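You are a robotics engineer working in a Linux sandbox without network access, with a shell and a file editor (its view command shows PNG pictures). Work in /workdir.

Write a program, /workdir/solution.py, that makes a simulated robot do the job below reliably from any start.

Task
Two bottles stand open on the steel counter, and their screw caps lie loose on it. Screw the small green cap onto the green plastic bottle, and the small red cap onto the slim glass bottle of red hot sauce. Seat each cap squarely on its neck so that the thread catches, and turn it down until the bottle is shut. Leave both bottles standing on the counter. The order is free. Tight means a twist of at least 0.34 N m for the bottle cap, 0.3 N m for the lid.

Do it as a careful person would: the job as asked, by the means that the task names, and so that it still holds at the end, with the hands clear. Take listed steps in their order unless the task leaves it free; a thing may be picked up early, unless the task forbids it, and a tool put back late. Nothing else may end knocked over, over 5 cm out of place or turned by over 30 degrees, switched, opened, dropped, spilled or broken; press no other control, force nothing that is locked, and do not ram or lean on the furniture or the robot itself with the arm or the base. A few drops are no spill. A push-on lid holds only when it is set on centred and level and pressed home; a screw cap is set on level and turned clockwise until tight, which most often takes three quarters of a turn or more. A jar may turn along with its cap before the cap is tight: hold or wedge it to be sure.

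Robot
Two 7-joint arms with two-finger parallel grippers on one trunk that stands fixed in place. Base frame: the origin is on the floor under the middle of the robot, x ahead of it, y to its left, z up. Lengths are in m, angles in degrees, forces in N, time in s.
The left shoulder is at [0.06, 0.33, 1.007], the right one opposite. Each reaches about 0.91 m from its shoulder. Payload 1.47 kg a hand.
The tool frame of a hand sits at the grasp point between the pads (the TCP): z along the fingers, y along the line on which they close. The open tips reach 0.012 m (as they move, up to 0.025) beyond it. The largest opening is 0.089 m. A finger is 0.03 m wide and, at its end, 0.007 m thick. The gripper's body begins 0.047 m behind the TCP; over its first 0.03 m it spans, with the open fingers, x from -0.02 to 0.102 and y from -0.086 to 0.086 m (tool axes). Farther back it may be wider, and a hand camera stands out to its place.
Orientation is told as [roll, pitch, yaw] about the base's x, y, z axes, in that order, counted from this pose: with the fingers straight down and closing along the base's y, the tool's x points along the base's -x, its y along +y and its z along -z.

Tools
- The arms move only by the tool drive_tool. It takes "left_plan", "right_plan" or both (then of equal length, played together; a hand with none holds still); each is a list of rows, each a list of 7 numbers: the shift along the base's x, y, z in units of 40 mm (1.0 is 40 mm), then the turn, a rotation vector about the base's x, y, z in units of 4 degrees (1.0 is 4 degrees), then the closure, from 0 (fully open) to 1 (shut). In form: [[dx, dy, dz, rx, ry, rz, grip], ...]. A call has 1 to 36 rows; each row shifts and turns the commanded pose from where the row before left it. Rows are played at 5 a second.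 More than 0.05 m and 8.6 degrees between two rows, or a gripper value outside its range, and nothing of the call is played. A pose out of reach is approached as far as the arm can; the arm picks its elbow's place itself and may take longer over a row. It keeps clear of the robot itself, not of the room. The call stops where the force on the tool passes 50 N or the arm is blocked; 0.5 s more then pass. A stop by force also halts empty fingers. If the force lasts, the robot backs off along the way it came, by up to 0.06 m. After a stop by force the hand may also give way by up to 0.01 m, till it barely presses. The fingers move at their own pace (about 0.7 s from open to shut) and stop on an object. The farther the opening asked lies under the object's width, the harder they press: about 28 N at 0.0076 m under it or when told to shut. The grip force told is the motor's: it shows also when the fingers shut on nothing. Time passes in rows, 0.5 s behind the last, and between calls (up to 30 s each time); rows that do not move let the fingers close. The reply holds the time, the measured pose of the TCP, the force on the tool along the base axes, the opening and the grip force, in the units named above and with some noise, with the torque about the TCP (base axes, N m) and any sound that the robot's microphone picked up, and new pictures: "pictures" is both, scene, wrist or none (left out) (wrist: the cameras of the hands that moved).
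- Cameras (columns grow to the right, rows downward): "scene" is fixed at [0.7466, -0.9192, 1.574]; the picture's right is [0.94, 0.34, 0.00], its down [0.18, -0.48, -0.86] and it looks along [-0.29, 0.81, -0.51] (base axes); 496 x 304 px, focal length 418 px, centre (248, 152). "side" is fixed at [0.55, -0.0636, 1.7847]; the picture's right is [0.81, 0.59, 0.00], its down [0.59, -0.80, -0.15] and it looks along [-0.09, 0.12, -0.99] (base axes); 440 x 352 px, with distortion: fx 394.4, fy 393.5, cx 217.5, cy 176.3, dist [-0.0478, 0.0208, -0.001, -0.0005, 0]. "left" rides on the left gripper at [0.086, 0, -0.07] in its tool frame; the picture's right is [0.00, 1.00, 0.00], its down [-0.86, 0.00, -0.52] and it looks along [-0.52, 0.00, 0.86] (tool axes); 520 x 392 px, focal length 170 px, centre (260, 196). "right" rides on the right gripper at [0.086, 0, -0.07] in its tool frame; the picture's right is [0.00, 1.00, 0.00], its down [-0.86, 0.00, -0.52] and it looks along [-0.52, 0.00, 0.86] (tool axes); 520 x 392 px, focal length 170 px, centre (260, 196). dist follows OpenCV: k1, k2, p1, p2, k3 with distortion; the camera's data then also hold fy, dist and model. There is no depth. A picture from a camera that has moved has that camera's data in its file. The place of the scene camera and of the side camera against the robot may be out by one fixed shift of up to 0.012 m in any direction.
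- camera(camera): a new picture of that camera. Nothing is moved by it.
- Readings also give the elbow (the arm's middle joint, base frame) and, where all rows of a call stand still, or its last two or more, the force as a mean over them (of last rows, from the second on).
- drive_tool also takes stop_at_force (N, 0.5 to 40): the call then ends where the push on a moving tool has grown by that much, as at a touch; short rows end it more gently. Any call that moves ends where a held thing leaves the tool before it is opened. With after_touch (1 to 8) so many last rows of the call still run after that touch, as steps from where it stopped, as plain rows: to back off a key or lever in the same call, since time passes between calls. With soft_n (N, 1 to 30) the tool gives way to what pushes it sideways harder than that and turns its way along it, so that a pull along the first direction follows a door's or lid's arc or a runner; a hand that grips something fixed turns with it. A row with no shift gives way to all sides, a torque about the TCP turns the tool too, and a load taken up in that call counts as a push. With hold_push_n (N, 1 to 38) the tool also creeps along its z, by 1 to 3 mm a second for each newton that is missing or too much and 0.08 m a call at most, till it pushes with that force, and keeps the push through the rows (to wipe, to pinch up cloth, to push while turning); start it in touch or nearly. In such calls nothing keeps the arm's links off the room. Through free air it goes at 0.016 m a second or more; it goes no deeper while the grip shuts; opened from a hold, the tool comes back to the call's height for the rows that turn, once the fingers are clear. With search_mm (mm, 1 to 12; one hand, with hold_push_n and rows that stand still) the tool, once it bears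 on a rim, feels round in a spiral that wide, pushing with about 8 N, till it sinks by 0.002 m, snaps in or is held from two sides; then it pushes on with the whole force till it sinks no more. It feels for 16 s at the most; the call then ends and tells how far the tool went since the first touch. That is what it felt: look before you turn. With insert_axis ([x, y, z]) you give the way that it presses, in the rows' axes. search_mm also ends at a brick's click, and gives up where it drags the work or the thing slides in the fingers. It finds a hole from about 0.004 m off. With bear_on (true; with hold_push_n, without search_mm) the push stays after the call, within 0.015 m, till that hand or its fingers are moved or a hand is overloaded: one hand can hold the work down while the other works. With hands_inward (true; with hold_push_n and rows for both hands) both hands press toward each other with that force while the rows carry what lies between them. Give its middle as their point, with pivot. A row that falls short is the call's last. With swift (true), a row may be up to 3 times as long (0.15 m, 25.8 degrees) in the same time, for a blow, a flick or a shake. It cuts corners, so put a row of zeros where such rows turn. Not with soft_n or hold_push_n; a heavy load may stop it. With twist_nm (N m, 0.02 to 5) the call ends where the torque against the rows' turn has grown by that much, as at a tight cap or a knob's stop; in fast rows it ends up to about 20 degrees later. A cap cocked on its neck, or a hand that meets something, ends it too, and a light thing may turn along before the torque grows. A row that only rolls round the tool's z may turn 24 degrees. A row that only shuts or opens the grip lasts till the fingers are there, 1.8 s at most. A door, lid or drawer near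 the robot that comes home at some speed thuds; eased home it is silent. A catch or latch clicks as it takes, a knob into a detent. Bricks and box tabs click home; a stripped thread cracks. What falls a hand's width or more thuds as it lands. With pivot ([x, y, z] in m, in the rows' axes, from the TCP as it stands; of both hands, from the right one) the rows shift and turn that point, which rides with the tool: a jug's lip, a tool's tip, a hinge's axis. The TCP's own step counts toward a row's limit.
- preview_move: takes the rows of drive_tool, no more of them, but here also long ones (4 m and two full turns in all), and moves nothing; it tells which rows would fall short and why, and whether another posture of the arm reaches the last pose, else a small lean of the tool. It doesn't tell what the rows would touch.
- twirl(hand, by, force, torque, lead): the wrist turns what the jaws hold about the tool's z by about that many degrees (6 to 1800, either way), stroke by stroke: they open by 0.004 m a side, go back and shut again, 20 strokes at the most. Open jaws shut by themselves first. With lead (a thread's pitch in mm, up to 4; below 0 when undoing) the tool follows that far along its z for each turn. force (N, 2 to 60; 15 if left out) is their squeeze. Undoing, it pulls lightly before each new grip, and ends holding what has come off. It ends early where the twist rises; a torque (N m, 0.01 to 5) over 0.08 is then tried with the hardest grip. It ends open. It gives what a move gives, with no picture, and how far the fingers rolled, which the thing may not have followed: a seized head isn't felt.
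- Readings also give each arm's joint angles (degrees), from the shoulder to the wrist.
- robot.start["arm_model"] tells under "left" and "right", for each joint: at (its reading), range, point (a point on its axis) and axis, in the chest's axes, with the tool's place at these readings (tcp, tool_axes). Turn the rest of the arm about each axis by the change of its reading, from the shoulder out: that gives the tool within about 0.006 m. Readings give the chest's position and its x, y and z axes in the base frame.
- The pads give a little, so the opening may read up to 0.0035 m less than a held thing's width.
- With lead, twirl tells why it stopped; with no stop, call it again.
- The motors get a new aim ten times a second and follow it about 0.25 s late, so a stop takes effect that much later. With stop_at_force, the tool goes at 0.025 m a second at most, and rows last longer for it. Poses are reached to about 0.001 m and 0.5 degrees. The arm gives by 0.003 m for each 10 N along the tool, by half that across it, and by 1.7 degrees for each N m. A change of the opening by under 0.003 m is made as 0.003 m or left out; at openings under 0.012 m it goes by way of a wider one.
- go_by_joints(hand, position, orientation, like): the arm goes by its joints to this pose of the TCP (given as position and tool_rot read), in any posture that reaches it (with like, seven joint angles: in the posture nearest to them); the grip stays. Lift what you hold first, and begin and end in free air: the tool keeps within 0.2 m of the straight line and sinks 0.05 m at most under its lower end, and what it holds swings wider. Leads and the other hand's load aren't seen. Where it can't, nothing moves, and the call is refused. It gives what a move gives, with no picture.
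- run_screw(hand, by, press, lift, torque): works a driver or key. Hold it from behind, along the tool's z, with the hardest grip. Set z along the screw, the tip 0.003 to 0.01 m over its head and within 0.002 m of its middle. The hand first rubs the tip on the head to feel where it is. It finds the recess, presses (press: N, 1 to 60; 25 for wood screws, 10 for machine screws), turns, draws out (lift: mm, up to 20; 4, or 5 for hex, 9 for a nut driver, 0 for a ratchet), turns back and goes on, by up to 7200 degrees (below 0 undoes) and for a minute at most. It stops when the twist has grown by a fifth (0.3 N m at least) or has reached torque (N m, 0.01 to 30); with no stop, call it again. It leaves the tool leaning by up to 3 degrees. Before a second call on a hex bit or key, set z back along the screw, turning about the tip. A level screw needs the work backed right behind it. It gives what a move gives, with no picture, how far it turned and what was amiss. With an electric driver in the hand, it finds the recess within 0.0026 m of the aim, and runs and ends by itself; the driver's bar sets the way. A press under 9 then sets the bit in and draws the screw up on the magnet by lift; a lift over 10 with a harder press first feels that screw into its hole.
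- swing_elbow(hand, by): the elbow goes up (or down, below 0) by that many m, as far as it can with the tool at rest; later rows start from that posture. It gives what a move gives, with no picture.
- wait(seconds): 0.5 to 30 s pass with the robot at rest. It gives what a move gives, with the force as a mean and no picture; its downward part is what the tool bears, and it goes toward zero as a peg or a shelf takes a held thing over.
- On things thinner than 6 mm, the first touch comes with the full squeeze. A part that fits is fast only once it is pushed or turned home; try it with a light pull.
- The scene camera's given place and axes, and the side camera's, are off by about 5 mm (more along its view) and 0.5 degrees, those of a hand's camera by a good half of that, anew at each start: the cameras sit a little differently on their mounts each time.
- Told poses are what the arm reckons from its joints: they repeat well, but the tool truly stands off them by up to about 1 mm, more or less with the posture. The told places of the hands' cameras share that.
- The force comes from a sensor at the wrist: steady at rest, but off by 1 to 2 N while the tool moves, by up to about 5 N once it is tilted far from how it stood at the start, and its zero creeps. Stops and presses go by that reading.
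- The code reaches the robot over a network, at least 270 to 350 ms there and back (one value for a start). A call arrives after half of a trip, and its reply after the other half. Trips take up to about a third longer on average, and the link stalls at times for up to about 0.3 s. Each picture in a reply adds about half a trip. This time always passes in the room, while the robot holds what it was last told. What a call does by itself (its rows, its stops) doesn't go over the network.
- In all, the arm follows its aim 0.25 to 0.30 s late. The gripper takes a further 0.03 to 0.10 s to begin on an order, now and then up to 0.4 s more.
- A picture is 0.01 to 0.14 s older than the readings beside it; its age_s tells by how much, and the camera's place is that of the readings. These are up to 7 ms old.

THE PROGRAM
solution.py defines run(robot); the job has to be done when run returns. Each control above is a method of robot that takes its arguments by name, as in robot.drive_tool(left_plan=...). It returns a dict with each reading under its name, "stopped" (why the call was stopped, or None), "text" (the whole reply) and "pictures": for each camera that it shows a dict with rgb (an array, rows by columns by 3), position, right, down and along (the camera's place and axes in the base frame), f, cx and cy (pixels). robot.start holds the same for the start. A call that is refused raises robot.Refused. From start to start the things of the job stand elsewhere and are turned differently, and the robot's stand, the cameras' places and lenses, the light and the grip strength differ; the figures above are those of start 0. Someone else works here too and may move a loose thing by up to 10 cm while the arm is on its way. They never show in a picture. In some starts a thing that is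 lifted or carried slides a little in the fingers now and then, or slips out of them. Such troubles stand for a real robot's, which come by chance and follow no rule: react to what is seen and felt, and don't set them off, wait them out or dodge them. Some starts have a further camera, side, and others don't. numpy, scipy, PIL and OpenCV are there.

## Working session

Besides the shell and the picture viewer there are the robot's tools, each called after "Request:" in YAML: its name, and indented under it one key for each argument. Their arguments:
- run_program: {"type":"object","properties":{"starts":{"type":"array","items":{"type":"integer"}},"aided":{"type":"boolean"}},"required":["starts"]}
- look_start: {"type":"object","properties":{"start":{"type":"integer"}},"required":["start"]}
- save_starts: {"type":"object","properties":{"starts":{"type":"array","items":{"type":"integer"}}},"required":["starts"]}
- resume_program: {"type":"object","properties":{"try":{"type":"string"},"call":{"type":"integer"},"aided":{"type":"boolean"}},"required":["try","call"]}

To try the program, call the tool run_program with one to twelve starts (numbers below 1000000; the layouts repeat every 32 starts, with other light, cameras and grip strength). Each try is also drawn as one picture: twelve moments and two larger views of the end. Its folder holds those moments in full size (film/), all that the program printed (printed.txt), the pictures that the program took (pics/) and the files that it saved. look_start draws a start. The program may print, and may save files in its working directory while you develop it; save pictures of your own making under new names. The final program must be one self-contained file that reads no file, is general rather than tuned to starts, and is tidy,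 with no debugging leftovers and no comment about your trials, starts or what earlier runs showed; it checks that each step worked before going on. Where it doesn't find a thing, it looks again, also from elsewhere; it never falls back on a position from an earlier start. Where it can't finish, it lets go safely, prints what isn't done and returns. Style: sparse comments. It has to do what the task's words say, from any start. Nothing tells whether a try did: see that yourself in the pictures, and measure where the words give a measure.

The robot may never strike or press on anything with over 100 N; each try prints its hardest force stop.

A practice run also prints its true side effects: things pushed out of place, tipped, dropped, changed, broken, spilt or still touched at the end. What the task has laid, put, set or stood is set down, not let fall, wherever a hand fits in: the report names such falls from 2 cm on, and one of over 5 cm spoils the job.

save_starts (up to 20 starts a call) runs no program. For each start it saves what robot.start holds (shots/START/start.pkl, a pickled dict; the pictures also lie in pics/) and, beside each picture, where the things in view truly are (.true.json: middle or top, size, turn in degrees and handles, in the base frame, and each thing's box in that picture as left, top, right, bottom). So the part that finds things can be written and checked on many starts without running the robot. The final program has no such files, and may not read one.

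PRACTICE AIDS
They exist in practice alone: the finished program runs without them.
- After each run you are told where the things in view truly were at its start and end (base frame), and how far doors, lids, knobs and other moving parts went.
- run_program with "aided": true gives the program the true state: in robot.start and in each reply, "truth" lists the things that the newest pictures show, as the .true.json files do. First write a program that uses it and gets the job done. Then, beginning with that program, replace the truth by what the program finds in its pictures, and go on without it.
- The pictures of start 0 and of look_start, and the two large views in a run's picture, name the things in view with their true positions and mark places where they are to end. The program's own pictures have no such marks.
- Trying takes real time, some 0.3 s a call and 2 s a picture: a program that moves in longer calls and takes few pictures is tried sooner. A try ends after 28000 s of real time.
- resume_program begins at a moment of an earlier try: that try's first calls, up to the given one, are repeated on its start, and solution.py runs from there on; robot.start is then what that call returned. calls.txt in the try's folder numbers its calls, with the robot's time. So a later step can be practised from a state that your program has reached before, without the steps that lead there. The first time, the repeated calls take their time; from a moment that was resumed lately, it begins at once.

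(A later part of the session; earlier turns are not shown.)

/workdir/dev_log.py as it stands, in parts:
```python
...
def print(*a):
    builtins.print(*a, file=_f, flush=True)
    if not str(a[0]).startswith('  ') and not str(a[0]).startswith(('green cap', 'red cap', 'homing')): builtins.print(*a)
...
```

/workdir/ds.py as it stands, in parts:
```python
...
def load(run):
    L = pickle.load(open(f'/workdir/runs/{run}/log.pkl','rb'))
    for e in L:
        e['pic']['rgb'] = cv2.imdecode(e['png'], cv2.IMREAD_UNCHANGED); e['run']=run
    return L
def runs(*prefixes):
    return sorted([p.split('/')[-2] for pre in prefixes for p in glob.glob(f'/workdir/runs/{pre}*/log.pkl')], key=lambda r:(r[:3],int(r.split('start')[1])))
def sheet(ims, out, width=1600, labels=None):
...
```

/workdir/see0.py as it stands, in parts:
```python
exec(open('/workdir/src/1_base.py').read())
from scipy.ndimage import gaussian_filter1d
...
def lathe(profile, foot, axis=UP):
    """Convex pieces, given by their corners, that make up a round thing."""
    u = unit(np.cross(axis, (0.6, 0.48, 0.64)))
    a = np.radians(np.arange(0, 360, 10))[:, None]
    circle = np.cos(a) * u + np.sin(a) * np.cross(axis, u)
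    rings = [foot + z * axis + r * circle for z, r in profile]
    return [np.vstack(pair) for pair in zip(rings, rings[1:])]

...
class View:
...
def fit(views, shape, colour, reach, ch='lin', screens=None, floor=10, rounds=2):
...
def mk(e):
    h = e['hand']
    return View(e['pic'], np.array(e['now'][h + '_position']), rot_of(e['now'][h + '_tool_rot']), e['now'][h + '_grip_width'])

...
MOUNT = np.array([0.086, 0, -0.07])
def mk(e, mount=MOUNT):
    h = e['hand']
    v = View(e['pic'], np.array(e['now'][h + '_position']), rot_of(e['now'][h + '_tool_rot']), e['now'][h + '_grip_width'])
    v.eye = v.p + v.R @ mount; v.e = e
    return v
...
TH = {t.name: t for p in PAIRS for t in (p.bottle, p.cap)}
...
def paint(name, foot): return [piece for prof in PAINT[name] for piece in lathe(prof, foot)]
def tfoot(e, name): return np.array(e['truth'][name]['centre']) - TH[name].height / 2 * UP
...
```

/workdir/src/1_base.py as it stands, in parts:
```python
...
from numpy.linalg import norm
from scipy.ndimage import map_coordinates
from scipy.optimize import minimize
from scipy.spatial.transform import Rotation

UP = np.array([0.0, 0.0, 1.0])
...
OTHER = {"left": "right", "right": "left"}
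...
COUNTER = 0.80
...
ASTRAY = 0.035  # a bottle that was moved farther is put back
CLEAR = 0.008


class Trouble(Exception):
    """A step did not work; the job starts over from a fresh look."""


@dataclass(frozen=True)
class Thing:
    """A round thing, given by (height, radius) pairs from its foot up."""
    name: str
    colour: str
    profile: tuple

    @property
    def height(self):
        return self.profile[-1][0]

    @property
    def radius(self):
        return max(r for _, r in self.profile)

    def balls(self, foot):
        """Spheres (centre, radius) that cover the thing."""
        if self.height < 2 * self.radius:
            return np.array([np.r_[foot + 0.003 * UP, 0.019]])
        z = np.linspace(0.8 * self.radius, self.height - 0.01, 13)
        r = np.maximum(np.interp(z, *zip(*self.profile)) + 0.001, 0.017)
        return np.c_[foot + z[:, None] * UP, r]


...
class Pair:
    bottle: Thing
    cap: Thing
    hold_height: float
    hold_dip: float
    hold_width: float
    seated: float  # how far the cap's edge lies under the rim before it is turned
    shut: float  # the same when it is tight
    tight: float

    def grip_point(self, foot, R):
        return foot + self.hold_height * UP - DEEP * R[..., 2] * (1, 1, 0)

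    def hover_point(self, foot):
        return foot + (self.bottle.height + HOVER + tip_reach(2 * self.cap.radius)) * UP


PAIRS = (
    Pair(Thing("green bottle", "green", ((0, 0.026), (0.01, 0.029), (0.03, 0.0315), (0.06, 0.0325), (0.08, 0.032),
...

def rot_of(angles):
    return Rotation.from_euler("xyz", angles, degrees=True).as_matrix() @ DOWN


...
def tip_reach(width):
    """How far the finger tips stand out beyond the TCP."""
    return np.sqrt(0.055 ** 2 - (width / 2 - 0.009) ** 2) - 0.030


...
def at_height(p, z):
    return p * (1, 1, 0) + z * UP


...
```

```bash
cd /workdir && export OMP_NUM_THREADS=1 && cat > ev5.py <<'EOF'
from ds import *
exec(open('see0.py').read())
M=pickle.load(open('mounts.pkl','rb'))
NECK={'red cap':('hot sauce bottle',((0.1634, 0.0133), (0.1667, 0.0133))),'green cap':('green bottle',((0.104, 0.0271),(0.117, 0.0218), (0.127, 0.0106), (0.143, 0.0108)))}
out={}; old=View.outline
def notop(self,*a,**k):
    p,n=old(self,*a,spacing=1.0); k=n[:,2]<.5; return p[k],n[k]
for r in runs('012','013','016','017'):
    if r=='013_start9': continue
    L=load(r)
    for i,e in enumerate(L):
        if not e['uses'] or e['uses'][0][0]!='rim' or (r,i)==('017_start16',29): continue
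        cap=e['uses'][0][1]; b,prof=NECK[cap]; v=mk(e,M[r,e['hand']]); f=at_height(tfoot(e,b),COUNTER); col=TH[b].colour; o=OTHER[e['hand']]
        View.outline=old if col=='green' else notop
        dn,s=fit([v],lambda v:lathe(prof,f),col,[.005,.005,.003],ch='chroma',rounds=3); View.outline=old
        gap=v.told-v.p-v.R@MOUNT
        out.setdefault(('rim err | told-tcp',e['hand']),[]).append(np.r_[dn,gap]*1000)
        own_v=None; done=0
        for e2 in L[i+1:i+14]:
            if e2['hand']==o:
                v2=mk(e2,M[r,o])
                if e2['uses'] and e2['uses'][0][0]=='locate':
                    c=at_height(tfoot(e2,cap),COUNTER)
                    if v2.p[2]<.835:
                        d,s=fit([v2],lambda v:paint(cap,c),col,[.005,.005,0],ch='sat',floor=.08,screens=own)
                        out.setdefault(('pick err | told-tcp',o),[]).append(np.r_[d,v2.told-v2.p-v2.R@MOUNT]*1000)
                elif not e2['uses'] and v2.width<.035:
                    c=v2.p+v2.R@[0,0,tip_reach(v2.width)]
                    d,s=fit([v2],lambda v:paint(cap,c-.002*UP),col,[.004,.004,.008],ch='sat',floor=.08,rounds=3); own_v=(c-.002*UP+d-v2.p)@v2.R
                    out.setdefault(('inhand est | truth',cap),[]).append(np.r_[own_v*1000,(tfoot(e2,cap)-v2.p)@v2.R*1000,s])
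                continue
            if not e2['uses'] or e2['uses'][0][0]!='cap': break
            w=e2['now'][o+'_grip_width']; c=tfoot(e2,cap); up=c[2]-f[2]-TH[b].height
            if norm((c-f)[:2])>.01 or w>.035 or up>.014: continue
            p=np.array(e2['now'][o+'_position']); R=rot_of(e2['now'][o+'_tool_rot'])
            out.setdefault(('tcp - true cap',o),[]).append((p+R@[0,0,.025]-c)*1000)
            if own_v is not None: out.setdefault(('chain',cap),[]).append((p+R@own_v-c-dn)@v.R*1000)
            out.setdefault(('chain no own',cap),[]).append((p+R@[0,0,.025]-c-dn)@v.R*1000)
for c,a in sorted(out.items(),key=str):
    a=np.array(a); print(c,len(a),np.round(np.mean(a,0),2),np.round(np.std(a,0),2), [round(np.corrcoef(a[:,j],a[:,j+3])[0,1],2) for j in range(3)] if a.shape[1]>=6 else '')
print(np.round(out['inhand est | truth','red cap'],1));print(np.round(out['inhand est | truth','green cap'],1))
EOF
python ev5.py 2>&1 | grep -v Warn | sed 's/np.float64//g'
```

```text
  c /= stddev[:, None]
  c /= stddev[None, :]
('chain no own', 'green cap') 58 [1.98 0.11 0.43] [2.56 0.86 0.66] 
('chain no own', 'red cap') 54 [ 2.71 -0.18 -0.05] [2.59 0.75 0.8 ] 
('chain', 'green cap') 34 [-0.87  0.43 -0.83] [1.76 0.8  1.21] 
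('chain', 'red cap') 22 [-0.16 -0.14 -0.92] [1.51 0.6  1.15] 
('inhand est | truth', 'green cap') 12 [-1.57  0.12 26.42 -0.36 -0.19 25.41  0.6 ] [1.03 0.28 1.02 0.31 0.56 0.61 0.03] [(0.15), (0.1), (0.01)]
('inhand est | truth', 'red cap') 10 [-1.08  0.19 25.53 -0.4   0.42 24.99  0.66] [1.35 0.24 1.22 0.53 0.44 0.36 0.02] [(0.76), (-0.02), (-0.28)]
('pick err | told-tcp', 'left') 24 [ 0.36 -0.17  0.    0.27  0.22  0.08] [0.5  0.46 0.   0.53 0.59 0.25] [(-0.29), (0.09), (nan)]
('pick err | told-tcp', 'right') 25 [ 0.01 -0.35  0.    0.24 -0.22  0.85] [0.33 0.62 0.   0.7  0.78 0.2 ] [(-0.51), (-0.24), (nan)]
('rim err | told-tcp', 'left') 25 [-0.29 -0.19 -0.07  0.08  0.05  0.44] [0.46 0.66 0.52 0.66 0.6  0.29] [(-0.51), (0.06), (0.04)]
('rim err | told-tcp', 'right') 24 [ 0.12 -0.25 -0.09 -0.04 -0.11  1.05] [0.58 0.69 0.59 0.69 0.77 0.16] [(-0.37), (-0.17), (-0.02)]
('tcp - true cap', 'left') 54 [0.1  0.15 2.5 ] [0.49 0.51 2.68] 
('tcp - true cap', 'right') 58 [ 0.13 -0.11  1.8 ] [0.44 0.54 2.63] 
[[-2.1  0.  26.5 -0.6  0.6 24.5  0.7]
 [-1.5  0.1 25.8 -0.7 -0.3 24.8  0.7]
 [ 0.6  0.6 23.6  0.2  1.2 24.9  0.6]
 [-0.6  0.1 25.6  0.4  0.4 25.6  0.6]
 [-2.9  0.  27.4 -1.   0.2 24.8  0.7]
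 [-2.9  0.6 27.2 -1.  -0.3 25.   0.7]
 [ 0.2  0.3 24.3  0.4  0.4 25.1  0.6]
 [ 0.9 -0.  24.  -0.5  0.6 25.5  0.7]
 [-2.1  0.3 25.3 -1.   0.7 24.5  0.7]
 [-0.4 -0.1 25.7 -0.2  0.7 25.   0.7]]
[[-2.7  0.4 27.4 -0.4 -0.3 25.6  0.6]
 [ 0.   0.3 24.6 -0.2 -1.  24.3  0.6]
 [-2.2 -0.1 27.2  0.2  0.8 24.9  0.6]
 [-2.4  0.6 27.9 -0.7  0.6 25.2  0.6]
 [-2.1  0.6 27.  -0.4 -0.5 25.5  0.6]
 [-0.8 -0.  25.6 -0.8 -1.  24.9  0.7]
 [-2.5 -0.3 27.4  0.  -0.1 25.8  0.6]
 [-3.1  0.2 27.3 -0.6  0.1 25.1  0.6]
 [-0.9 -0.  25.6 -0.4 -0.2 26.5  0.5]
 [-1.7  0.1 25.8 -0.8  0.2 25.1  0.6]
 [-0.6 -0.2 26.2 -0.3 -0.1 25.6  0.6]
 [-0.  -0.2 25.1 -0.  -0.9 26.4  0.6]]
```

```bash
cd /workdir
cat > src/3_see.py <<'EOF'


def lathe(profile, foot, axis=UP):
    """The convex pieces of a round thing, each given by its corners."""
    across = unit(np.cross(axis, (0.6, 0.48, 0.64)))
    angles = np.radians(range(0, 360, 10))[:, None]
    circle = np.cos(angles) * across + np.sin(angles) * np.cross(axis, across)
    rings = [foot + z * axis + r * circle for z, r in profile]
    return [np.vstack(pair) for pair in zip(rings, rings[1:])]


def painted(thing, foot):
    return [piece for profile in thing.paint for piece in lathe(profile, foot)]


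class View:
    """A hand camera's picture, and the hand's pose when it was taken."""

    def __init__(self, picture, p, R, width, mount):
        self.p, self.R, self.width, self.mount = p, R, width, mount
        self.axes = np.array([picture[name] for name in ("right", "down", "along")], float)
        self.f, self.centre = picture["f"], np.array([picture["cx"], picture["cy"]]) - 0.5
        rgb = np.asarray(picture["rgb"], float) + 1
        r, g, b = cv2.split(rgb / np.median(rgb / rgb.mean(2, keepdims=True), axis=(0, 1)))
        level = np.maximum(r, g) + LEVEL
        self.tints = {"red": (r - np.maximum(g, b)) / level, "green": (g - np.maximum(r, b)) / level,
                      "dark": -(r + g + b) / 500}

    @property
    def eye(self):
        return self.p + self.R @ self.mount

    def project(self, points):
        local = (points - self.eye) @ self.axes.T
        return self.centre + self.f * local[..., :2] / np.maximum(local[..., 2:], 0.005)

    def pixel_size(self, points):
        return max(0.005, np.mean((points - self.eye) @ self.axes[2])) / self.f

    def tint(self, colour, points):
        x, y = np.moveaxis(self.project(points), -1, 0)
        return map_coordinates(self.tints[colour], [y, x], order=1, mode="nearest")

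    def fingers(self, near, far, thickness, half=0.0146):
        """Boxes round both fingers, between two distances from their tips."""
        y, tip = self.width / 2, tip_reach(self.width) - 0.0015
        return [self.p + np.array(list(product((-half, half), (s * y, s * (y + thickness)), (tip - near, tip - far)))) @ self.R.T
                for s in (-1, 1)]

    def cone(self, piece):
        """The corners on a piece's outline, and the outward normals of the planes of sight between them."""
        ring = piece[cv2.convexHull(self.project(piece).astype(np.float32), returnPoints=False).ravel()]
        ring = np.vstack([ring, ring[:1]])
        normals = unit(np.cross(ring[:-1] - self.eye, ring[1:] - self.eye))
        return ring, normals * np.sign(normals @ (self.eye - piece.mean(0)))[:, None]

    def outline(self, pieces, screens=()):
        """Points on the visible outline of the pieces, with their outward normals."""
        cones, points, normals = [self.cone(piece) for piece in pieces], [], []
        for ring, planes in cones:
            run = np.r_[0, np.cumsum(norm(np.diff(self.project(ring), axis=0), axis=1))]
            marks = np.linspace(0, run[-1], int(np.clip(run[-1] / 1.5, 16, 200)), endpoint=False)
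            part, i = np.modf(np.interp(marks, run, range(len(run))))
            i = np.minimum(i.astype(int), len(planes) - 1)
            points.append(ring[i] + part[:, None] * (ring[i + 1] - ring[i]))
            normals.append(planes[i])
        points, normals = np.vstack(points), np.vstack(normals)
        pixels = self.project(points)
        palm = self.project(self.p + self.R @ PALM)[1]
        seen = (pixels > 3).all(1) & (pixels < (2 * self.centre[0] - 3, palm)).all(1)
        for _, planes in cones + [self.cone(screen) for screen in screens]:
            seen &= ((points + 0.0005 * normals - self.eye) @ planes.T).max(1) > 0
        return points[seen], normals[seen]

    def edges(self, colour, points, normals, steps):
        """How sharply the colour ends, up to so many steps to either side of each point."""
        offsets = STEP * np.arange(-steps, steps + 1)
        tint = self.tint(colour, points[:, None] + offsets[:, None] * normals[:, None])
        blur = 0.8 * max(1.0, self.pixel_size(points) / STEP)
        fall = -3 * blur * gaussian_filter1d(tint, blur, order=1, mode="nearest")
        return fall / (np.abs(fall).max(1, keepdims=True) + FAINT)


def fit(trace, colour, spans):
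    """Shifts an outline, within the spans, onto the edges of a colour; gives the shift and the fit's quality.

    trace(shift) lists the shifted outline in each view as (view, points, normals, normals in the shift's axes).
    """
    shift, spans, quality = np.zeros(3), np.array(spans, float), 0.0
    for _ in range(3):
        traces = [parts for parts in trace(shift) if len(parts[1]) > 8]
        if not traces:
            return shift, 0.0
        reach = norm(spans, axis=1)
        steps = int((norm(reach) + 0.003) / STEP)
        edges = np.vstack([view.edges(colour, points, normals, steps) for view, points, normals, _ in traces])
        normals, rows = np.vstack([parts[3] for parts in traces]), np.arange(len(edges))
        best, scale, count = np.zeros(3), 1.0, 25 if len(spans) < 3 else 13
        while scale * reach.max() > STEP / 2:
            shifts = best + np.array(list(product(np.linspace(-scale, scale, count), repeat=len(spans)))) @ spans
            part, i = np.modf(np.clip(steps + shifts @ normals.T / STEP, 0, 2 * steps - 0.01))
            i = i.astype(int)
            scores = (edges[rows, i] * (1 - part) + edges[rows, i + 1] * part).mean(1)
            best, quality, scale, count = shifts[scores.argmax()], scores.max(), 3 * scale / count, 9
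        shift, spans = shift + best, spans * np.minimum(1, 0.002 / reach)[:, None]
    return shift, quality


def match(views, pieces, colour, spans, screens=()):
    """Fits a thing's coloured pieces, which the screens and the fingers may partly hide."""
    def trace(shift):
        for view in views:
            points, normals = view.outline([p + shift for p in pieces], [*screens, *view.fingers(-0.001, 0.07, 0.02, 0.017)])
            yield view, points, normals, normals
    return fit(trace, colour, spans)


def calibrate(views):
    """Corrects a camera's place on its hand by the fingers that it sees."""
    def trace(shift):
        for view in views:
            tips = [piece + view.R @ shift for piece in view.fingers(0, 0.03, 0.0074)]
            points, normals = view.outline(tips)
            x, _, z = ((points - view.p) @ view.R - shift - (0, 0, tip_reach(view.width))).T
            clear = (z > -0.011) | ((z > -0.028) & (x < -0.014))
            yield view, points[clear], normals[clear], normals[clear] @ view.R
    shift, quality = fit(trace, "dark", 0.012 * np.eye(3))
    if quality > SURE:
        views[0].mount -= shift


def blobs(view, thing):
    """The places on the counter where patches of the thing's colour and size would put it."""
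    _, _, stats, pixels = cv2.connectedComponentsWithStats((view.tints[thing.colour] > BLOB).astype(np.uint8))
    rays = np.c_[(pixels[1:] - view.centre) / view.f, np.ones(len(pixels) - 1)] @ view.axes
    height = thing.paint[0][-1][0]
    depth = (COUNTER + height / 2 - view.eye[2]) / np.minimum(rays[:, 2], -0.01)
    feet = at_height(view.eye + depth[:, None] * rays, COUNTER)
    size = stats[1:, cv2.CC_STAT_AREA] * (depth / view.f) ** 2 / (2 * thing.radius * max(height, 2 * thing.radius))
    return feet[(size > 0.1) & (size < 3) & ((feet[:, :2] > REGION[0]) & (feet[:, :2] < REGION[1])).all(1)]


def search(views, thing, others):
    """Where on the counter the thing is, if the views agree on a place."""
    screens = [piece for other, foot in others.items() for piece in painted(other, foot)]
    tried, found = [], [(SURE, None)]
    for foot in np.vstack([blobs(view, thing) for view in views]):
        if all(norm(foot - other) > 0.01 for other in tried):
            tried.append(foot)
            shift, quality = match(views, painted(thing, foot), thing.colour, thing.radius * np.eye(3)[:2], screens)
            found.append((quality, foot + shift))
    SEARCH_LOG.append(found)
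    return max(found, key=lambda pair: pair[0])[1]
EOF
python - <<'EOF'
import re
s=open('/workdir/src/1_base.py').read()
s=s.replace("from scipy.ndimage import map_coordinates\nfrom scipy.optimize import minimize\n","from scipy.ndimage import gaussian_filter1d, map_coordinates\n")
s=s.replace("CLEAR = 0.008\n","""CLEAR = 0.008
REGION = ((0.30, -0.60), (0.82, 0.60))  # the part of the counter that the hands can work on
PALM = np.array([0.027, 0.0, -0.045])  # the gripper's body hides the picture from here down
STEP = 0.0002  # spacing of the samples across an outline
SURE = 0.35  # the least quality of a fit that is believed
LEVEL, FAINT, BLOB, SEARCH_LOG = 40, 0.06, 0.15, []
""")
s=s.replace('''    """A round thing, given by (height, radius) pairs from its foot up."""
    name: str
    colour: str
    profile: tuple
''','''    """A round thing and its coloured parts, given by (height, radius) pairs from its foot up."""
    name: str
    colour: str
    profile: tuple
    paint: tuple
''')
a=s.index("PAIRS = ("); b=s.index("def rot_of")
s=s[:a]+'''LIME = ((0, 0.026), (0.031, 0.031), (0.057, 0.0326), (0.094, 0.0307), (0.104, 0.0271), (0.117, 0.0218),
        (0.127, 0.0106), (0.143, 0.0108))
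SAUCE = ((0.005, 0.0222), (0.078, 0.0222), (0.0781, 0.0186), (0.091, 0.0186))
RING = ((0.1634, 0.0133), (0.1667, 0.0133))
PAIRS = (
    Pair(Thing("green bottle", "green", LIME, (LIME,)),
         Thing("green cap", "green", ((0, 0.0146), (0.0162, 0.0146)), (((0, 0.0137), (0.016, 0.014)),)),
         neck=LIME[4:], glass=(), hold_height=0.071, hold_dip=4, hold_width=0.064, seated=0.010, shut=0.013, tight=0.34),
    Pair(Thing("hot sauce bottle", "red", ((0, 0.023), (0.088, 0.023), (0.135, 0.0105), (0.183, 0.0115)), (SAUCE, RING)),
         Thing("red cap", "red", ((0, 0.014), (0.0183, 0.014)), (((0, 0.0131), (0.0172, 0.0127)),)),
         neck=RING, glass=((0.1675, 0.0125), (0.183, 0.0125)), hold_height=0.089, hold_dip=3, hold_width=0.0455,
         seated=0.0115, shut=0.0143, tight=0.30),
)


def unit(v):
    return v / (norm(v, axis=-1, keepdims=True) + 1e-12)


'''+s[b:]
s=s.replace("    cap: Thing\n    hold_height","    cap: Thing\n    neck: tuple  # the coloured part by which the neck is measured\n    glass: tuple  # the part that distorts what is behind it\n    hold_height")
open('/workdir/src/1_base.py','w').write(s)
EOF
cat > evlib.py <<'EOF'
from ds import *
exec(open('/workdir/src/1_base.py').read()+open('/workdir/src/3_see.py').read())
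MOUNT = np.array([0.086, 0, -0.07]); TH = {t.name: t for p in PAIRS for t in (p.bottle, p.cap)}; PR={t.name:p for p in PAIRS for t in (p.bottle,p.cap)}
def tfoot(e, name): return np.array(e['truth'][name]['centre']) - TH[name].height / 2 * UP
def mk(e, mounts):
    h = e['hand']; v=View(e['pic'], np.array(e['now'][h + '_position']), rot_of(e['now'][h + '_tool_rot']), e['now'][h + '_grip_width'], mounts[h]); v.e=e; return v
def prep(r):
    L=load(r); mounts={h:MOUNT.copy() for h in OTHER}
    for h in OTHER: calibrate([mk(e,mounts) for e in L[:4] if e['hand']==h])
    return L,mounts
def draw(v, pts, sc=4, pad=20, cols=((255,255,0),(0,255,255),(255,0,255))):
    rgb=v.e['pic']['rgb']; uv = v.project(np.vstack(pts)); x0, y0 = np.maximum(uv.min(0).astype(int) - pad, 0); x1, y1 = uv.max(0).astype(int) + pad
    im = cv2.resize(rgb[y0:y1, x0:x1], None, fx=sc, fy=sc, interpolation=cv2.INTER_CUBIC)
    for P, c in zip(pts, cols):
        for x, y in v.project(P): cv2.circle(im, (int(round((x - x0 + .5) * sc - .5)), int(round((y - y0 + .5) * sc - .5))), 1, c, -1)
    return im
EOF
cat > ev6.py <<'EOF'
import sys,time
exec(open('evlib.py').read())
M=pickle.load(open('mounts.pkl','rb'))
for r in runs('012','013','017'):
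    L,mounts=prep(r); V=[mk(e,mounts) for e in L[:4]]; found={}; s=r+' dm %.1f palm %d'%(max(norm(mounts[h]-M[r,h]) for h in OTHER)*1000, V[0].project(V[0].p+V[0].R@PALM)[1]); t=time.time()
    for name in ('green bottle','hot sauce bottle','green cap','red cap'):
        f=search(V,TH[name],found); tr=at_height(tfoot(L[3],name),COUNTER)
        if f is not None: found[TH[name]]=f
        c=SEARCH_LOG[-1][1:]; good=max([q for q,p in c if norm(p-tr)<.006],default=0); bad=max([q for q,p in c if norm(p-tr)>.012],default=0)
        s+=' | %.1f %.2f %.2f n%d'%(norm(f-tr)*1000 if f is not None else -1,good,bad,len(c))
    print(s,'%.1fs'%(time.time()-t))
EOF
export OMP_NUM_THREADS=1; python ev6.py
```

```text
012_start0 dm 0.3 palm 327 | 1.1 0.69 0.00 n2 | 0.4 0.55 0.32 n24 | 0.9 0.74 0.00 n1 | 0.6 0.77 0.39 n12 1.3s
013_start1 dm 0.1 palm 326 | 2.5 0.67 0.00 n2 | 2.1 0.50 0.35 n25 | 1.0 0.69 0.00 n1 | 3.0 0.61 0.42 n12 1.4s
013_start2 dm 0.2 palm 334 | 0.4 0.64 0.00 n2 | 1.2 0.60 0.32 n27 | 1.5 0.70 0.00 n3 | 1.7 0.65 0.42 n15 1.7s
013_start3 dm 0.3 palm 313 | 0.9 0.70 0.07 n2 | 0.8 0.53 0.37 n28 | 0.2 0.63 0.00 n1 | 0.7 0.72 0.57 n16 1.6s
013_start4 dm 0.3 palm 319 | 0.8 0.71 0.00 n1 | 0.5 0.62 0.30 n28 | 0.9 0.76 0.00 n1 | 0.6 0.73 0.41 n20 1.7s
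013_start5 dm 0.1 palm 317 | 3.4 0.63 0.00 n2 | 1.1 0.56 0.32 n24 | 0.5 0.60 0.00 n2 | 0.4 0.68 0.44 n11 1.3s
013_start6 dm 0.3 palm 341 | 2.4 0.67 0.00 n2 | 2.1 0.54 0.30 n32 | 2.7 0.67 0.00 n1 | 3.6 0.65 0.42 n20 2.0s
013_start7 dm 0.2 palm 313 | 2.1 0.63 0.00 n2 | 1.3 0.56 0.41 n21 | 1.5 0.75 0.00 n1 | 4.0 0.71 0.68 n14 1.2s
013_start8 dm 0.2 palm 315 | 0.4 0.71 0.00 n1 | 0.7 0.55 0.32 n22 | 0.4 0.77 0.00 n1 | 0.2 0.68 0.37 n11 1.3s
013_start9 dm 0.3 palm 333 | 1.0 0.66 0.00 n2 | 0.6 0.55 0.31 n27 | 1.1 0.69 0.00 n1 | 0.7 0.67 0.41 n15 1.6s
013_start10 dm 0.2 palm 336 | 2.3 0.57 0.00 n2 | 1.9 0.50 0.25 n27 | 2.9 0.62 0.00 n1 | 2.0 0.63 0.43 n17 1.7s
013_start11 dm 0.2 palm 303 | 2.0 0.72 0.11 n4 | 0.7 0.55 0.33 n22 | 2.0 0.71 0.66 n6 | 0.6 0.77 0.38 n14 1.6s
013_start12 dm 0.2 palm 298 | 1.1 0.68 0.00 n1 | 0.4 0.62 0.34 n28 | 1.1 0.70 0.00 n2 | 1.0 0.75 0.49 n18 1.8s
017_start13 dm 0.2 palm 316 | 1.1 0.67 0.00 n3 | 1.5 0.52 0.32 n24 | 0.7 0.70 0.00 n1 | 1.9 0.72 0.40 n13 1.5s
017_start14 dm 0.1 palm 305 | 1.3 0.71 0.00 n2 | 0.4 0.57 0.37 n26 | 1.7 0.73 0.00 n2 | 1.4 0.66 0.49 n19 1.7s
017_start15 dm 0.2 palm 301 | 3.1 0.63 0.04 n3 | 1.6 0.44 0.31 n27 | 2.2 0.72 0.00 n1 | 1.8 0.67 0.57 n18 1.8s
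017_start16 dm 0.2 palm 332 | 0.2 0.66 0.10 n3 | 1.6 0.51 0.27 n27 | 0.2 0.71 0.00 n1 | 1.4 0.73 0.40 n20 1.9s
017_start17 dm 0.2 palm 320 | 3.1 0.66 0.00 n1 | 1.2 0.57 0.34 n25 | 1.5 0.73 0.00 n1 | 0.3 0.64 0.43 n12 1.5s
017_start18 dm 0.2 palm 305 | 0.4 0.68 0.00 n2 | 1.2 0.62 0.30 n28 | 0.8 0.77 0.00 n1 | 0.8 0.79 0.44 n16 1.8s
017_start19 dm 0.3 palm 311 | 1.8 0.66 0.00 n1 | 1.4 0.58 0.42 n27 | 1.2 0.74 0.00 n1 | 0.4 0.70 0.54 n18 1.8s
017_start20 dm 0.2 palm 319 | 0.9 0.64 0.00 n3 | 0.8 0.51 0.35 n25 | 1.9 0.71 0.00 n1 | 2.1 0.72 0.41 n16 1.8s
017_start21 dm 0.2 palm 313 | 1.1 0.71 0.00 n2 | 1.1 0.55 0.28 n26 | 1.0 0.76 0.00 n1 | 1.1 0.78 0.38 n16 1.7s
017_start22 dm 0.2 palm 304 | 3.2 0.67 0.00 n1 | 3.8 0.54 0.40 n23 | 3.0 0.73 0.00 n1 | 341.6 0.49 0.50 n16 1.5s
017_start23 dm 0.3 palm 326 | 0.6 0.71 0.00 n1 | 1.3 0.52 0.34 n25 | 0.7 0.73 0.00 n1 | 1.2 0.73 0.52 n13 1.5s
017_start24 dm 0.3 palm 309 | 0.7 0.69 0.00 n2 | 1.7 0.53 0.34 n24 | 0.5 0.72 0.00 n2 | 0.8 0.63 0.44 n13 1.5s
```

```bash
cd /workdir && export OMP_NUM_THREADS=1 && cat > ev7.py <<'EOF'
exec(open('evlib.py').read())
ims=[];lab=[]
for r,nm in (('013_start3','red cap'),('013_start7','red cap'),('013_start11','green cap'),('017_start15','red cap'),('017_start22','red cap'),('017_start19','red cap')):
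    L,mounts=prep(r); V=[mk(e,mounts) for e in L[:4]]; found={}
    for name in ('green bottle','hot sauce bottle',nm):
        f=search(V,TH[name],found)
        if name!=nm: found[TH[name]]=f
    tr=at_height(tfoot(L[3],nm),COUNTER); q,p=max([(q,p) for q,p in SEARCH_LOG[-1][1:] if norm(p-tr)>.012],key=lambda x:x[0]); print(r,q,p)
    for P in ([p,tr] if '22' in r else [p]):
      for v in V:
        c=v.project(P+.008*UP); im=np.zeros((200,200,3),np.uint8)
        Mx=np.array([[5,0,100-5*c[0]],[0,5,100-5*c[1]]]); im=cv2.warpAffine(v.e['pic']['rgb'],Mx,(200,200),flags=cv2.INTER_CUBIC)
        for x,y in v.project(v.outline(painted(TH[nm],P))[0]): cv2.circle(im,(int(100+5*(x-c[0])),int(100+5*(y-c[1]))),1,(0,255,255),-1)
        ims.append(im); lab.append(r[4:])
sheet(ims,'v/a.png',labels=lab)
EOF
python ev7.py
```

```text
013_start3 0.5687135724681974 [0.8183 0.2927 0.8   ]
013_start7 0.6827173403811674 [0.8315 0.4589 0.8   ]
013_start11 0.6594706076710629 [ 0.6598 -0.2554  0.8   ]
017_start15 0.5670300064560805 [0.8206 0.2393 0.8   ]
017_start22 0.49751013393336163 [0.815  0.3465 0.8   ]
017_start19 0.5431618240381726 [0.779  0.3154 0.8   ]
```

View /workdir/v/a.png

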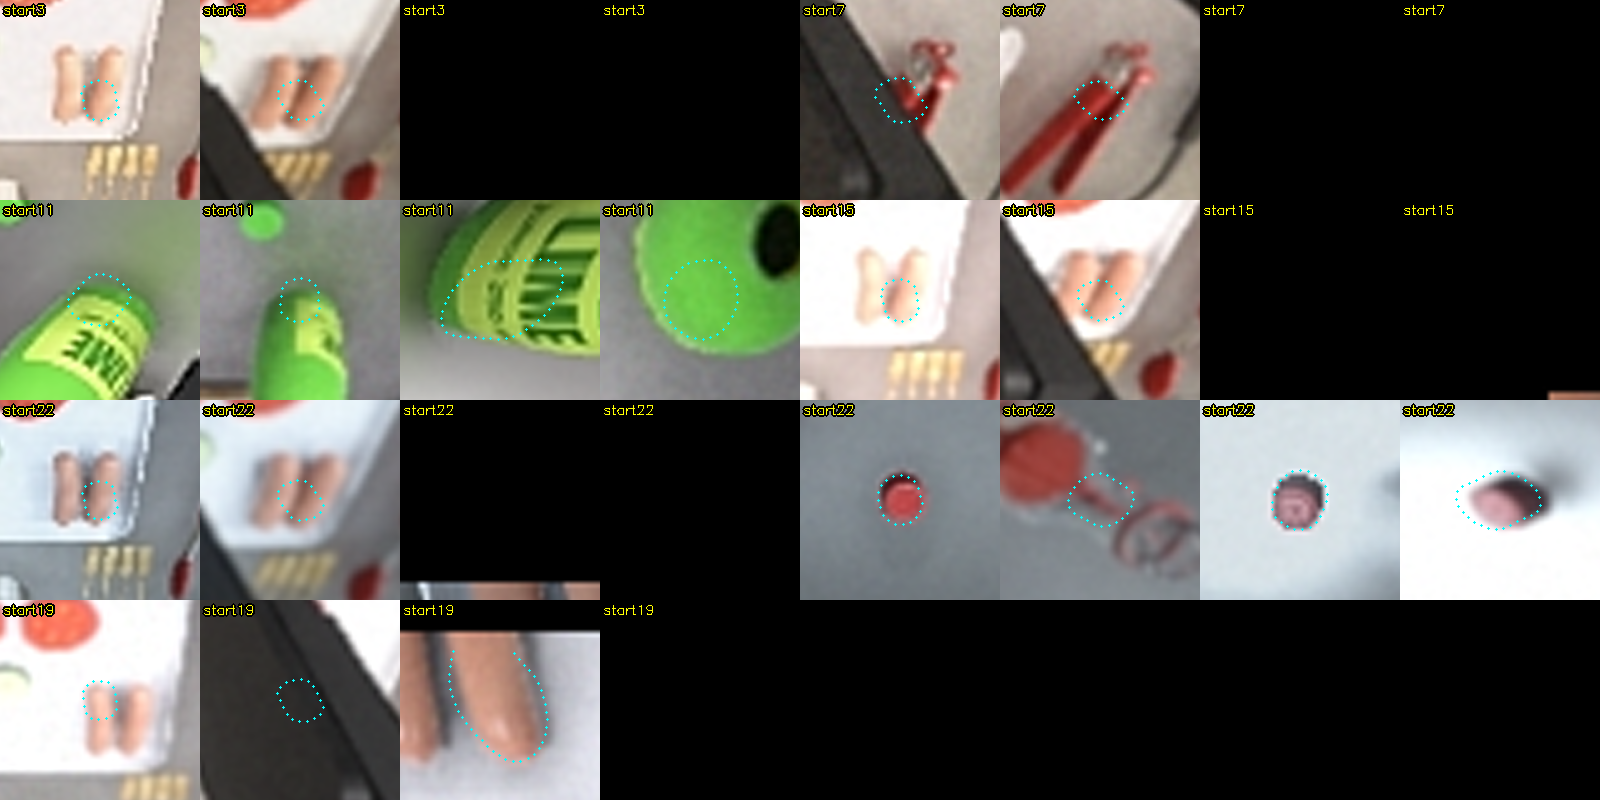

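```bash
cd /workdir && export OMP_NUM_THREADS=1 && python - <<'EOF'
s=open('/workdir/src/3_see.py').read()
s=s.replace('''        level = np.maximum(r, g) + LEVEL
        self.tints = {"red": (r - np.maximum(g, b)) / level, "green": (g - np.maximum(r, b)) / level,
                      "dark": -(r + g + b) / 500}
''','''        level = np.maximum(r, g) + LEVEL
        self.tints = {"red": np.maximum(0, r - np.maximum(2 * g - b, b)) / level,
                      "green": np.maximum(0, g - np.maximum(r, b)) / level, "dark": -(r + g + b) / 500}
''')
s=s.replace('''    def cone(self, piece):''','''    def hand(self):
        """Pieces that cover what the camera sees of its own gripper."""
        palm = self.p + np.array(list(product((-0.03, 0.028), (-0.1, 0.1), (-0.08, -0.045)))) @ self.R.T
        return [*self.fingers(-0.001, 0.035, 0.012, 0.016), *self.fingers(0.03, 0.08, 0.035, 0.018), palm]

    def cone(self, piece):''')
s=s.replace('''        palm = self.project(self.p + self.R @ PALM)[1]
        seen = (pixels > 3).all(1) & (pixels < (2 * self.centre[0] - 3, palm)).all(1)
''','''        seen = (np.abs(pixels - self.centre) < self.centre - 3).all(1)
''')
s=s.replace("[*screens, *view.fingers(-0.001, 0.07, 0.02, 0.017)]","[*screens, *view.hand()]")
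s=s.replace('''

def fit(trace''','''
    def mask(self, pieces):
        mask = np.zeros(self.tints["dark"].shape, np.uint8)
        for piece in pieces:
            cv2.fillConvexPoly(mask, cv2.convexHull(np.int32(16 * self.project(piece))), 1, shift=4)
        return mask

    def likeness(self, pieces, colour, screens):
        """How much of the pieces is in sight, how well the colour follows their shape, and how strong it is."""
        inside, free = self.mask(pieces), self.mask([*screens, *self.hand()]) == 0
        near = free & (cv2.distanceTransform(1 - inside, cv2.DIST_L2, 3) < 0.012 / self.pixel_size(pieces[0]))
        shape, tint = inside[near] > 0, self.tints[colour][near]
        if min(shape.sum(), (~shape).sum()) < 15 or (np.abs(self.project(pieces[0]) - self.centre) > self.centre).any():
            return 0.0, 0.0, 0.0
        agreement = np.mean((shape - shape.mean()) * tint) / (shape.std() * (tint.std() + 0.01))
        return (shape.sum() / inside.sum()) ** 2, agreement, tint[shape].mean()


def fit(trace''')
a=s.index("def search(")
s=s[:a]+'''def search(views, thing, others):
    """Where on the counter the thing is, if the views agree on a place."""
    screens = [piece for other, foot in others.items() for piece in lathe(other.profile, foot)]
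    tried, found = [], [(LIKE, None)]
    for foot in np.vstack([blobs(view, thing) for view in views]):
        if all(norm(foot - other) > 0.01 for other in tried):
            tried.append(foot)
            foot = foot + match(views, painted(thing, foot), thing.colour, thing.radius * np.eye(3)[:2], screens)[0]
            weight, agreement, tint = np.transpose([v.likeness(painted(thing, foot), thing.colour, screens) for v in views])
            found.append((weight @ agreement / (weight.sum() + 0.5) * min(1, tint.max() / 0.25), foot))
    SEARCH_LOG.append(found)
    return max(found, key=lambda pair: pair[0])[1]
'''
open('/workdir/src/3_see.py','w').write(s)
s=open('/workdir/src/1_base.py').read()
s=s.replace("PALM = np.array([0.027, 0.0, -0.045])  # the gripper's body hides the picture from here down\n","").replace("LEVEL, FAINT, BLOB, SEARCH_LOG = 40, 0.06, 0.15, []","LEVEL, FAINT, BLOB, SEARCH_LOG, LIKE = 40, 0.06, 0.12, [], 0.3")
open('/workdir/src/1_base.py','w').write(s)
EOF
sed -i "s/ palm %d'%(max(norm(mounts\[h\]-M\[r,h\]) for h in OTHER)\*1000, V\[0\].project(V\[0\].p+V\[0\].R@PALM)\[1\])/'%(max(norm(mounts[h]-M[r,h]) for h in OTHER)*1000)/" ev6.py; python ev6.py
```

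```text
012_start0 dm 0.3 | 1.2 0.68 0.00 n2 | 0.3 0.51 0.31 n20 | 0.9 0.74 0.00 n1 | 0.5 0.72 0.35 n8 1.2s
013_start1 dm 0.1 | 2.4 0.69 0.00 n1 | 2.2 0.49 0.40 n22 | 1.0 0.70 0.00 n1 | 2.9 0.66 0.40 n10 1.3s
013_start2 dm 0.2 | 0.4 0.68 0.00 n1 | 1.4 0.57 0.40 n24 | 1.5 0.72 0.00 n1 | 1.7 0.68 0.41 n12 1.3s
013_start3 dm 0.3 | 0.9 0.70 0.03 n4 | 1.0 0.56 0.41 n24 | 0.1 0.67 0.10 n3 | 0.5 0.68 0.37 n14 1.6s
013_start4 dm 0.3 | 0.7 0.70 0.00 n1 | 0.5 0.60 0.35 n23 | 0.9 0.75 0.00 n1 | 0.7 0.67 0.38 n11 1.4s
013_start5 dm 0.1 | 3.2 0.67 0.02 n2 | 1.1 0.54 0.33 n20 | 0.5 0.67 0.00 n2 | 0.4 0.68 0.34 n7 1.1s
013_start6 dm 0.3 | 2.4 0.67 0.02 n4 | 2.0 0.57 0.36 n28 | 2.6 0.71 0.10 n4 | 3.8 0.68 0.35 n12 1.8s
013_start7 dm 0.2 | 2.3 0.67 0.00 n2 | 1.4 0.47 0.11 n19 | 1.3 0.73 0.00 n1 | 4.2 0.68 0.42 n15 1.2s
013_start8 dm 0.2 | 0.3 0.69 0.00 n1 | 0.4 0.46 0.40 n19 | 0.4 0.75 0.00 n1 | 0.6 0.70 0.34 n10 1.2s
013_start9 dm 0.3 | 1.0 0.69 0.00 n2 | 0.7 0.56 0.34 n26 | 1.1 0.71 0.00 n1 | 0.6 0.67 0.39 n13 1.6s
013_start10 dm 0.2 | 2.5 0.67 0.00 n1 | 1.8 0.52 0.33 n25 | 2.8 0.65 0.00 n1 | 2.0 0.66 0.35 n13 1.5s
013_start11 dm 0.2 | 2.1 0.65 0.24 n2 | 0.8 0.56 0.17 n21 | 2.0 0.73 0.00 n1 | 0.6 0.73 0.39 n12 1.2s
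013_start12 dm 0.2 | 1.2 0.70 0.00 n1 | 0.7 0.55 0.35 n23 | 1.0 0.71 0.00 n2 | 1.2 0.69 0.35 n11 1.3s
017_start13 dm 0.2 | 1.2 0.71 0.00 n3 | 1.5 0.52 0.35 n21 | 0.7 0.70 0.00 n1 | 2.3 0.69 0.37 n8 1.2s
017_start14 dm 0.1 | 1.1 0.72 0.00 n1 | 0.2 0.54 0.38 n23 | 1.7 0.73 0.00 n1 | 1.4 0.69 0.44 n11 1.3s
017_start15 dm 0.2 | 3.1 0.68 0.01 n3 | 1.8 0.44 0.31 n22 | 2.1 0.72 0.00 n1 | 1.8 0.68 0.34 n13 1.4s
017_start16 dm 0.2 | 0.3 0.65 0.16 n3 | 1.5 0.46 0.32 n24 | 0.1 0.68 0.00 n1 | 1.4 0.65 0.37 n14 1.5s
017_start17 dm 0.2 | 3.0 0.72 0.00 n2 | 1.1 0.52 0.36 n22 | 1.5 0.72 0.00 n1 | 0.4 0.66 0.40 n10 1.3s
017_start18 dm 0.2 | 0.5 0.67 0.00 n2 | 1.2 0.58 0.37 n25 | 0.8 0.74 0.00 n1 | 0.8 0.74 0.42 n10 1.5s
017_start19 dm 0.3 | 2.1 0.72 0.00 n1 | 1.5 0.55 0.42 n26 | 1.2 0.72 0.08 n3 | 0.0 0.69 0.39 n15 1.6s
017_start20 dm 0.2 | 1.1 0.68 0.00 n2 | 1.0 0.46 0.33 n23 | 1.9 0.71 0.00 n1 | 2.3 0.70 0.37 n16 1.5s
017_start21 dm 0.2 | 1.1 0.66 0.00 n3 | 1.0 0.51 0.34 n23 | 1.0 0.74 0.00 n1 | 1.2 0.72 0.36 n11 1.6s
017_start22 dm 0.2 | 3.3 0.67 0.00 n2 | 2.8 0.56 0.44 n21 | 3.0 0.72 0.09 n3 | 2.8 0.64 0.38 n12 1.5s
017_start23 dm 0.3 | 0.6 0.70 0.02 n2 | 1.4 0.52 0.44 n20 | 0.8 0.72 0.00 n1 | 1.4 0.69 0.38 n8 1.3s
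017_start24 dm 0.3 | 0.7 0.71 0.00 n1 | 1.5 0.53 0.34 n21 | 0.5 0.72 0.00 n1 | 0.4 0.66 0.35 n10 1.3s
```

```bash
cd /workdir && export OMP_NUM_THREADS=1 && cat > ev7.py <<'EOF'
exec(open('evlib.py').read())
for r in ('013_start1','013_start3','013_start8','017_start15','017_start16','017_start19','017_start22','017_start23'):
    L,mounts=prep(r); V=[mk(e,mounts) for e in L[:4]]; found={}; nm='hot sauce bottle'
    found[TH['green bottle']]=search(V,TH['green bottle'],found); search(V,TH[nm],found)
    tr=at_height(tfoot(L[3],nm),COUNTER); q,p=max([(q,p) for q,p in SEARCH_LOG[-1][1:] if norm(p-tr)>.012],key=lambda x:x[0])
    for P in (tr,p):
        print(r,np.round(P[:2],2),'q %.2f'%match(V,painted(TH[nm],P),'red',.002*np.eye(3)[:2])[1],' '.join('(%.2f %.2f %.2f)'%v.likeness(painted(TH[nm],P),'red',[]) for v in V))
EOF
python ev7.py
```

```text
013_start1 [0.48 0.14] q 0.46 (1.00 0.59 0.20) (1.00 0.58 0.24) (1.00 0.58 0.20) (1.00 0.47 0.17)
013_start1 [0.73 0.16] q 0.32 (1.00 0.38 0.11) (0.00 0.37 0.27) (1.00 0.55 0.26) (1.00 0.48 0.34)
013_start3 [ 0.4  -0.09] q 0.51 (1.00 0.67 0.28) (1.00 0.64 0.24) (1.00 0.57 0.23) (1.00 0.62 0.21)
013_start3 [0.69 0.17] q 0.28 (1.00 0.26 0.10) (0.24 0.10 0.13) (1.00 0.76 0.37) (1.00 0.48 0.33)
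013_start8 [0.54 0.12] q 0.49 (1.00 0.60 0.23) (1.00 0.57 0.19) (1.00 0.59 0.18) (1.00 0.46 0.14)
013_start8 [0.73 0.16] q 0.28 (1.00 0.32 0.07) (0.07 0.61 0.26) (1.00 0.54 0.28) (1.00 0.53 0.36)
017_start15 [ 0.59 -0.09] q 0.39 (0.39 0.44 0.19) (1.00 0.57 0.22) (1.00 0.60 0.23) (1.00 0.43 0.09)
017_start15 [0.69 0.18] q 0.20 (1.00 0.33 0.07) (0.71 0.12 0.11) (1.00 0.74 0.38) (1.00 0.14 0.14)
017_start16 [0.62 0.  ] q 0.49 (1.00 0.62 0.25) (1.00 0.27 0.20) (1.00 0.58 0.21) (1.00 0.57 0.19)
017_start16 [0.73 0.18] q 0.17 (1.00 0.31 0.11) (0.00 0.00 0.00) (1.00 0.49 0.28) (0.00 0.00 0.00)
017_start19 [0.45 0.19] q 0.53 (1.00 0.70 0.26) (1.00 0.54 0.22) (1.00 0.65 0.19) (1.00 0.55 0.16)
017_start19 [0.69 0.2 ] q 0.38 (1.00 0.26 0.11) (0.01 0.77 0.30) (1.00 0.79 0.39) (0.00 0.00 0.00)
017_start22 [0.43 0.18] q 0.53 (1.00 0.65 0.25) (1.00 0.49 0.21) (1.00 0.70 0.21) (1.00 0.53 0.16)
017_start22 [0.69 0.21] q 0.31 (1.00 0.30 0.14) (0.40 0.25 0.16) (1.00 0.79 0.40) (1.00 0.52 0.34)
017_start23 [0.56 0.25] q 0.46 (1.00 0.56 0.23) (1.00 0.57 0.21) (1.00 0.42 0.04) (1.00 0.74 0.27)
017_start23 [0.69 0.17] q 0.30 (1.00 0.26 0.10) (0.08 0.46 0.31) (1.00 0.81 0.38) (1.00 0.45 0.32)
```

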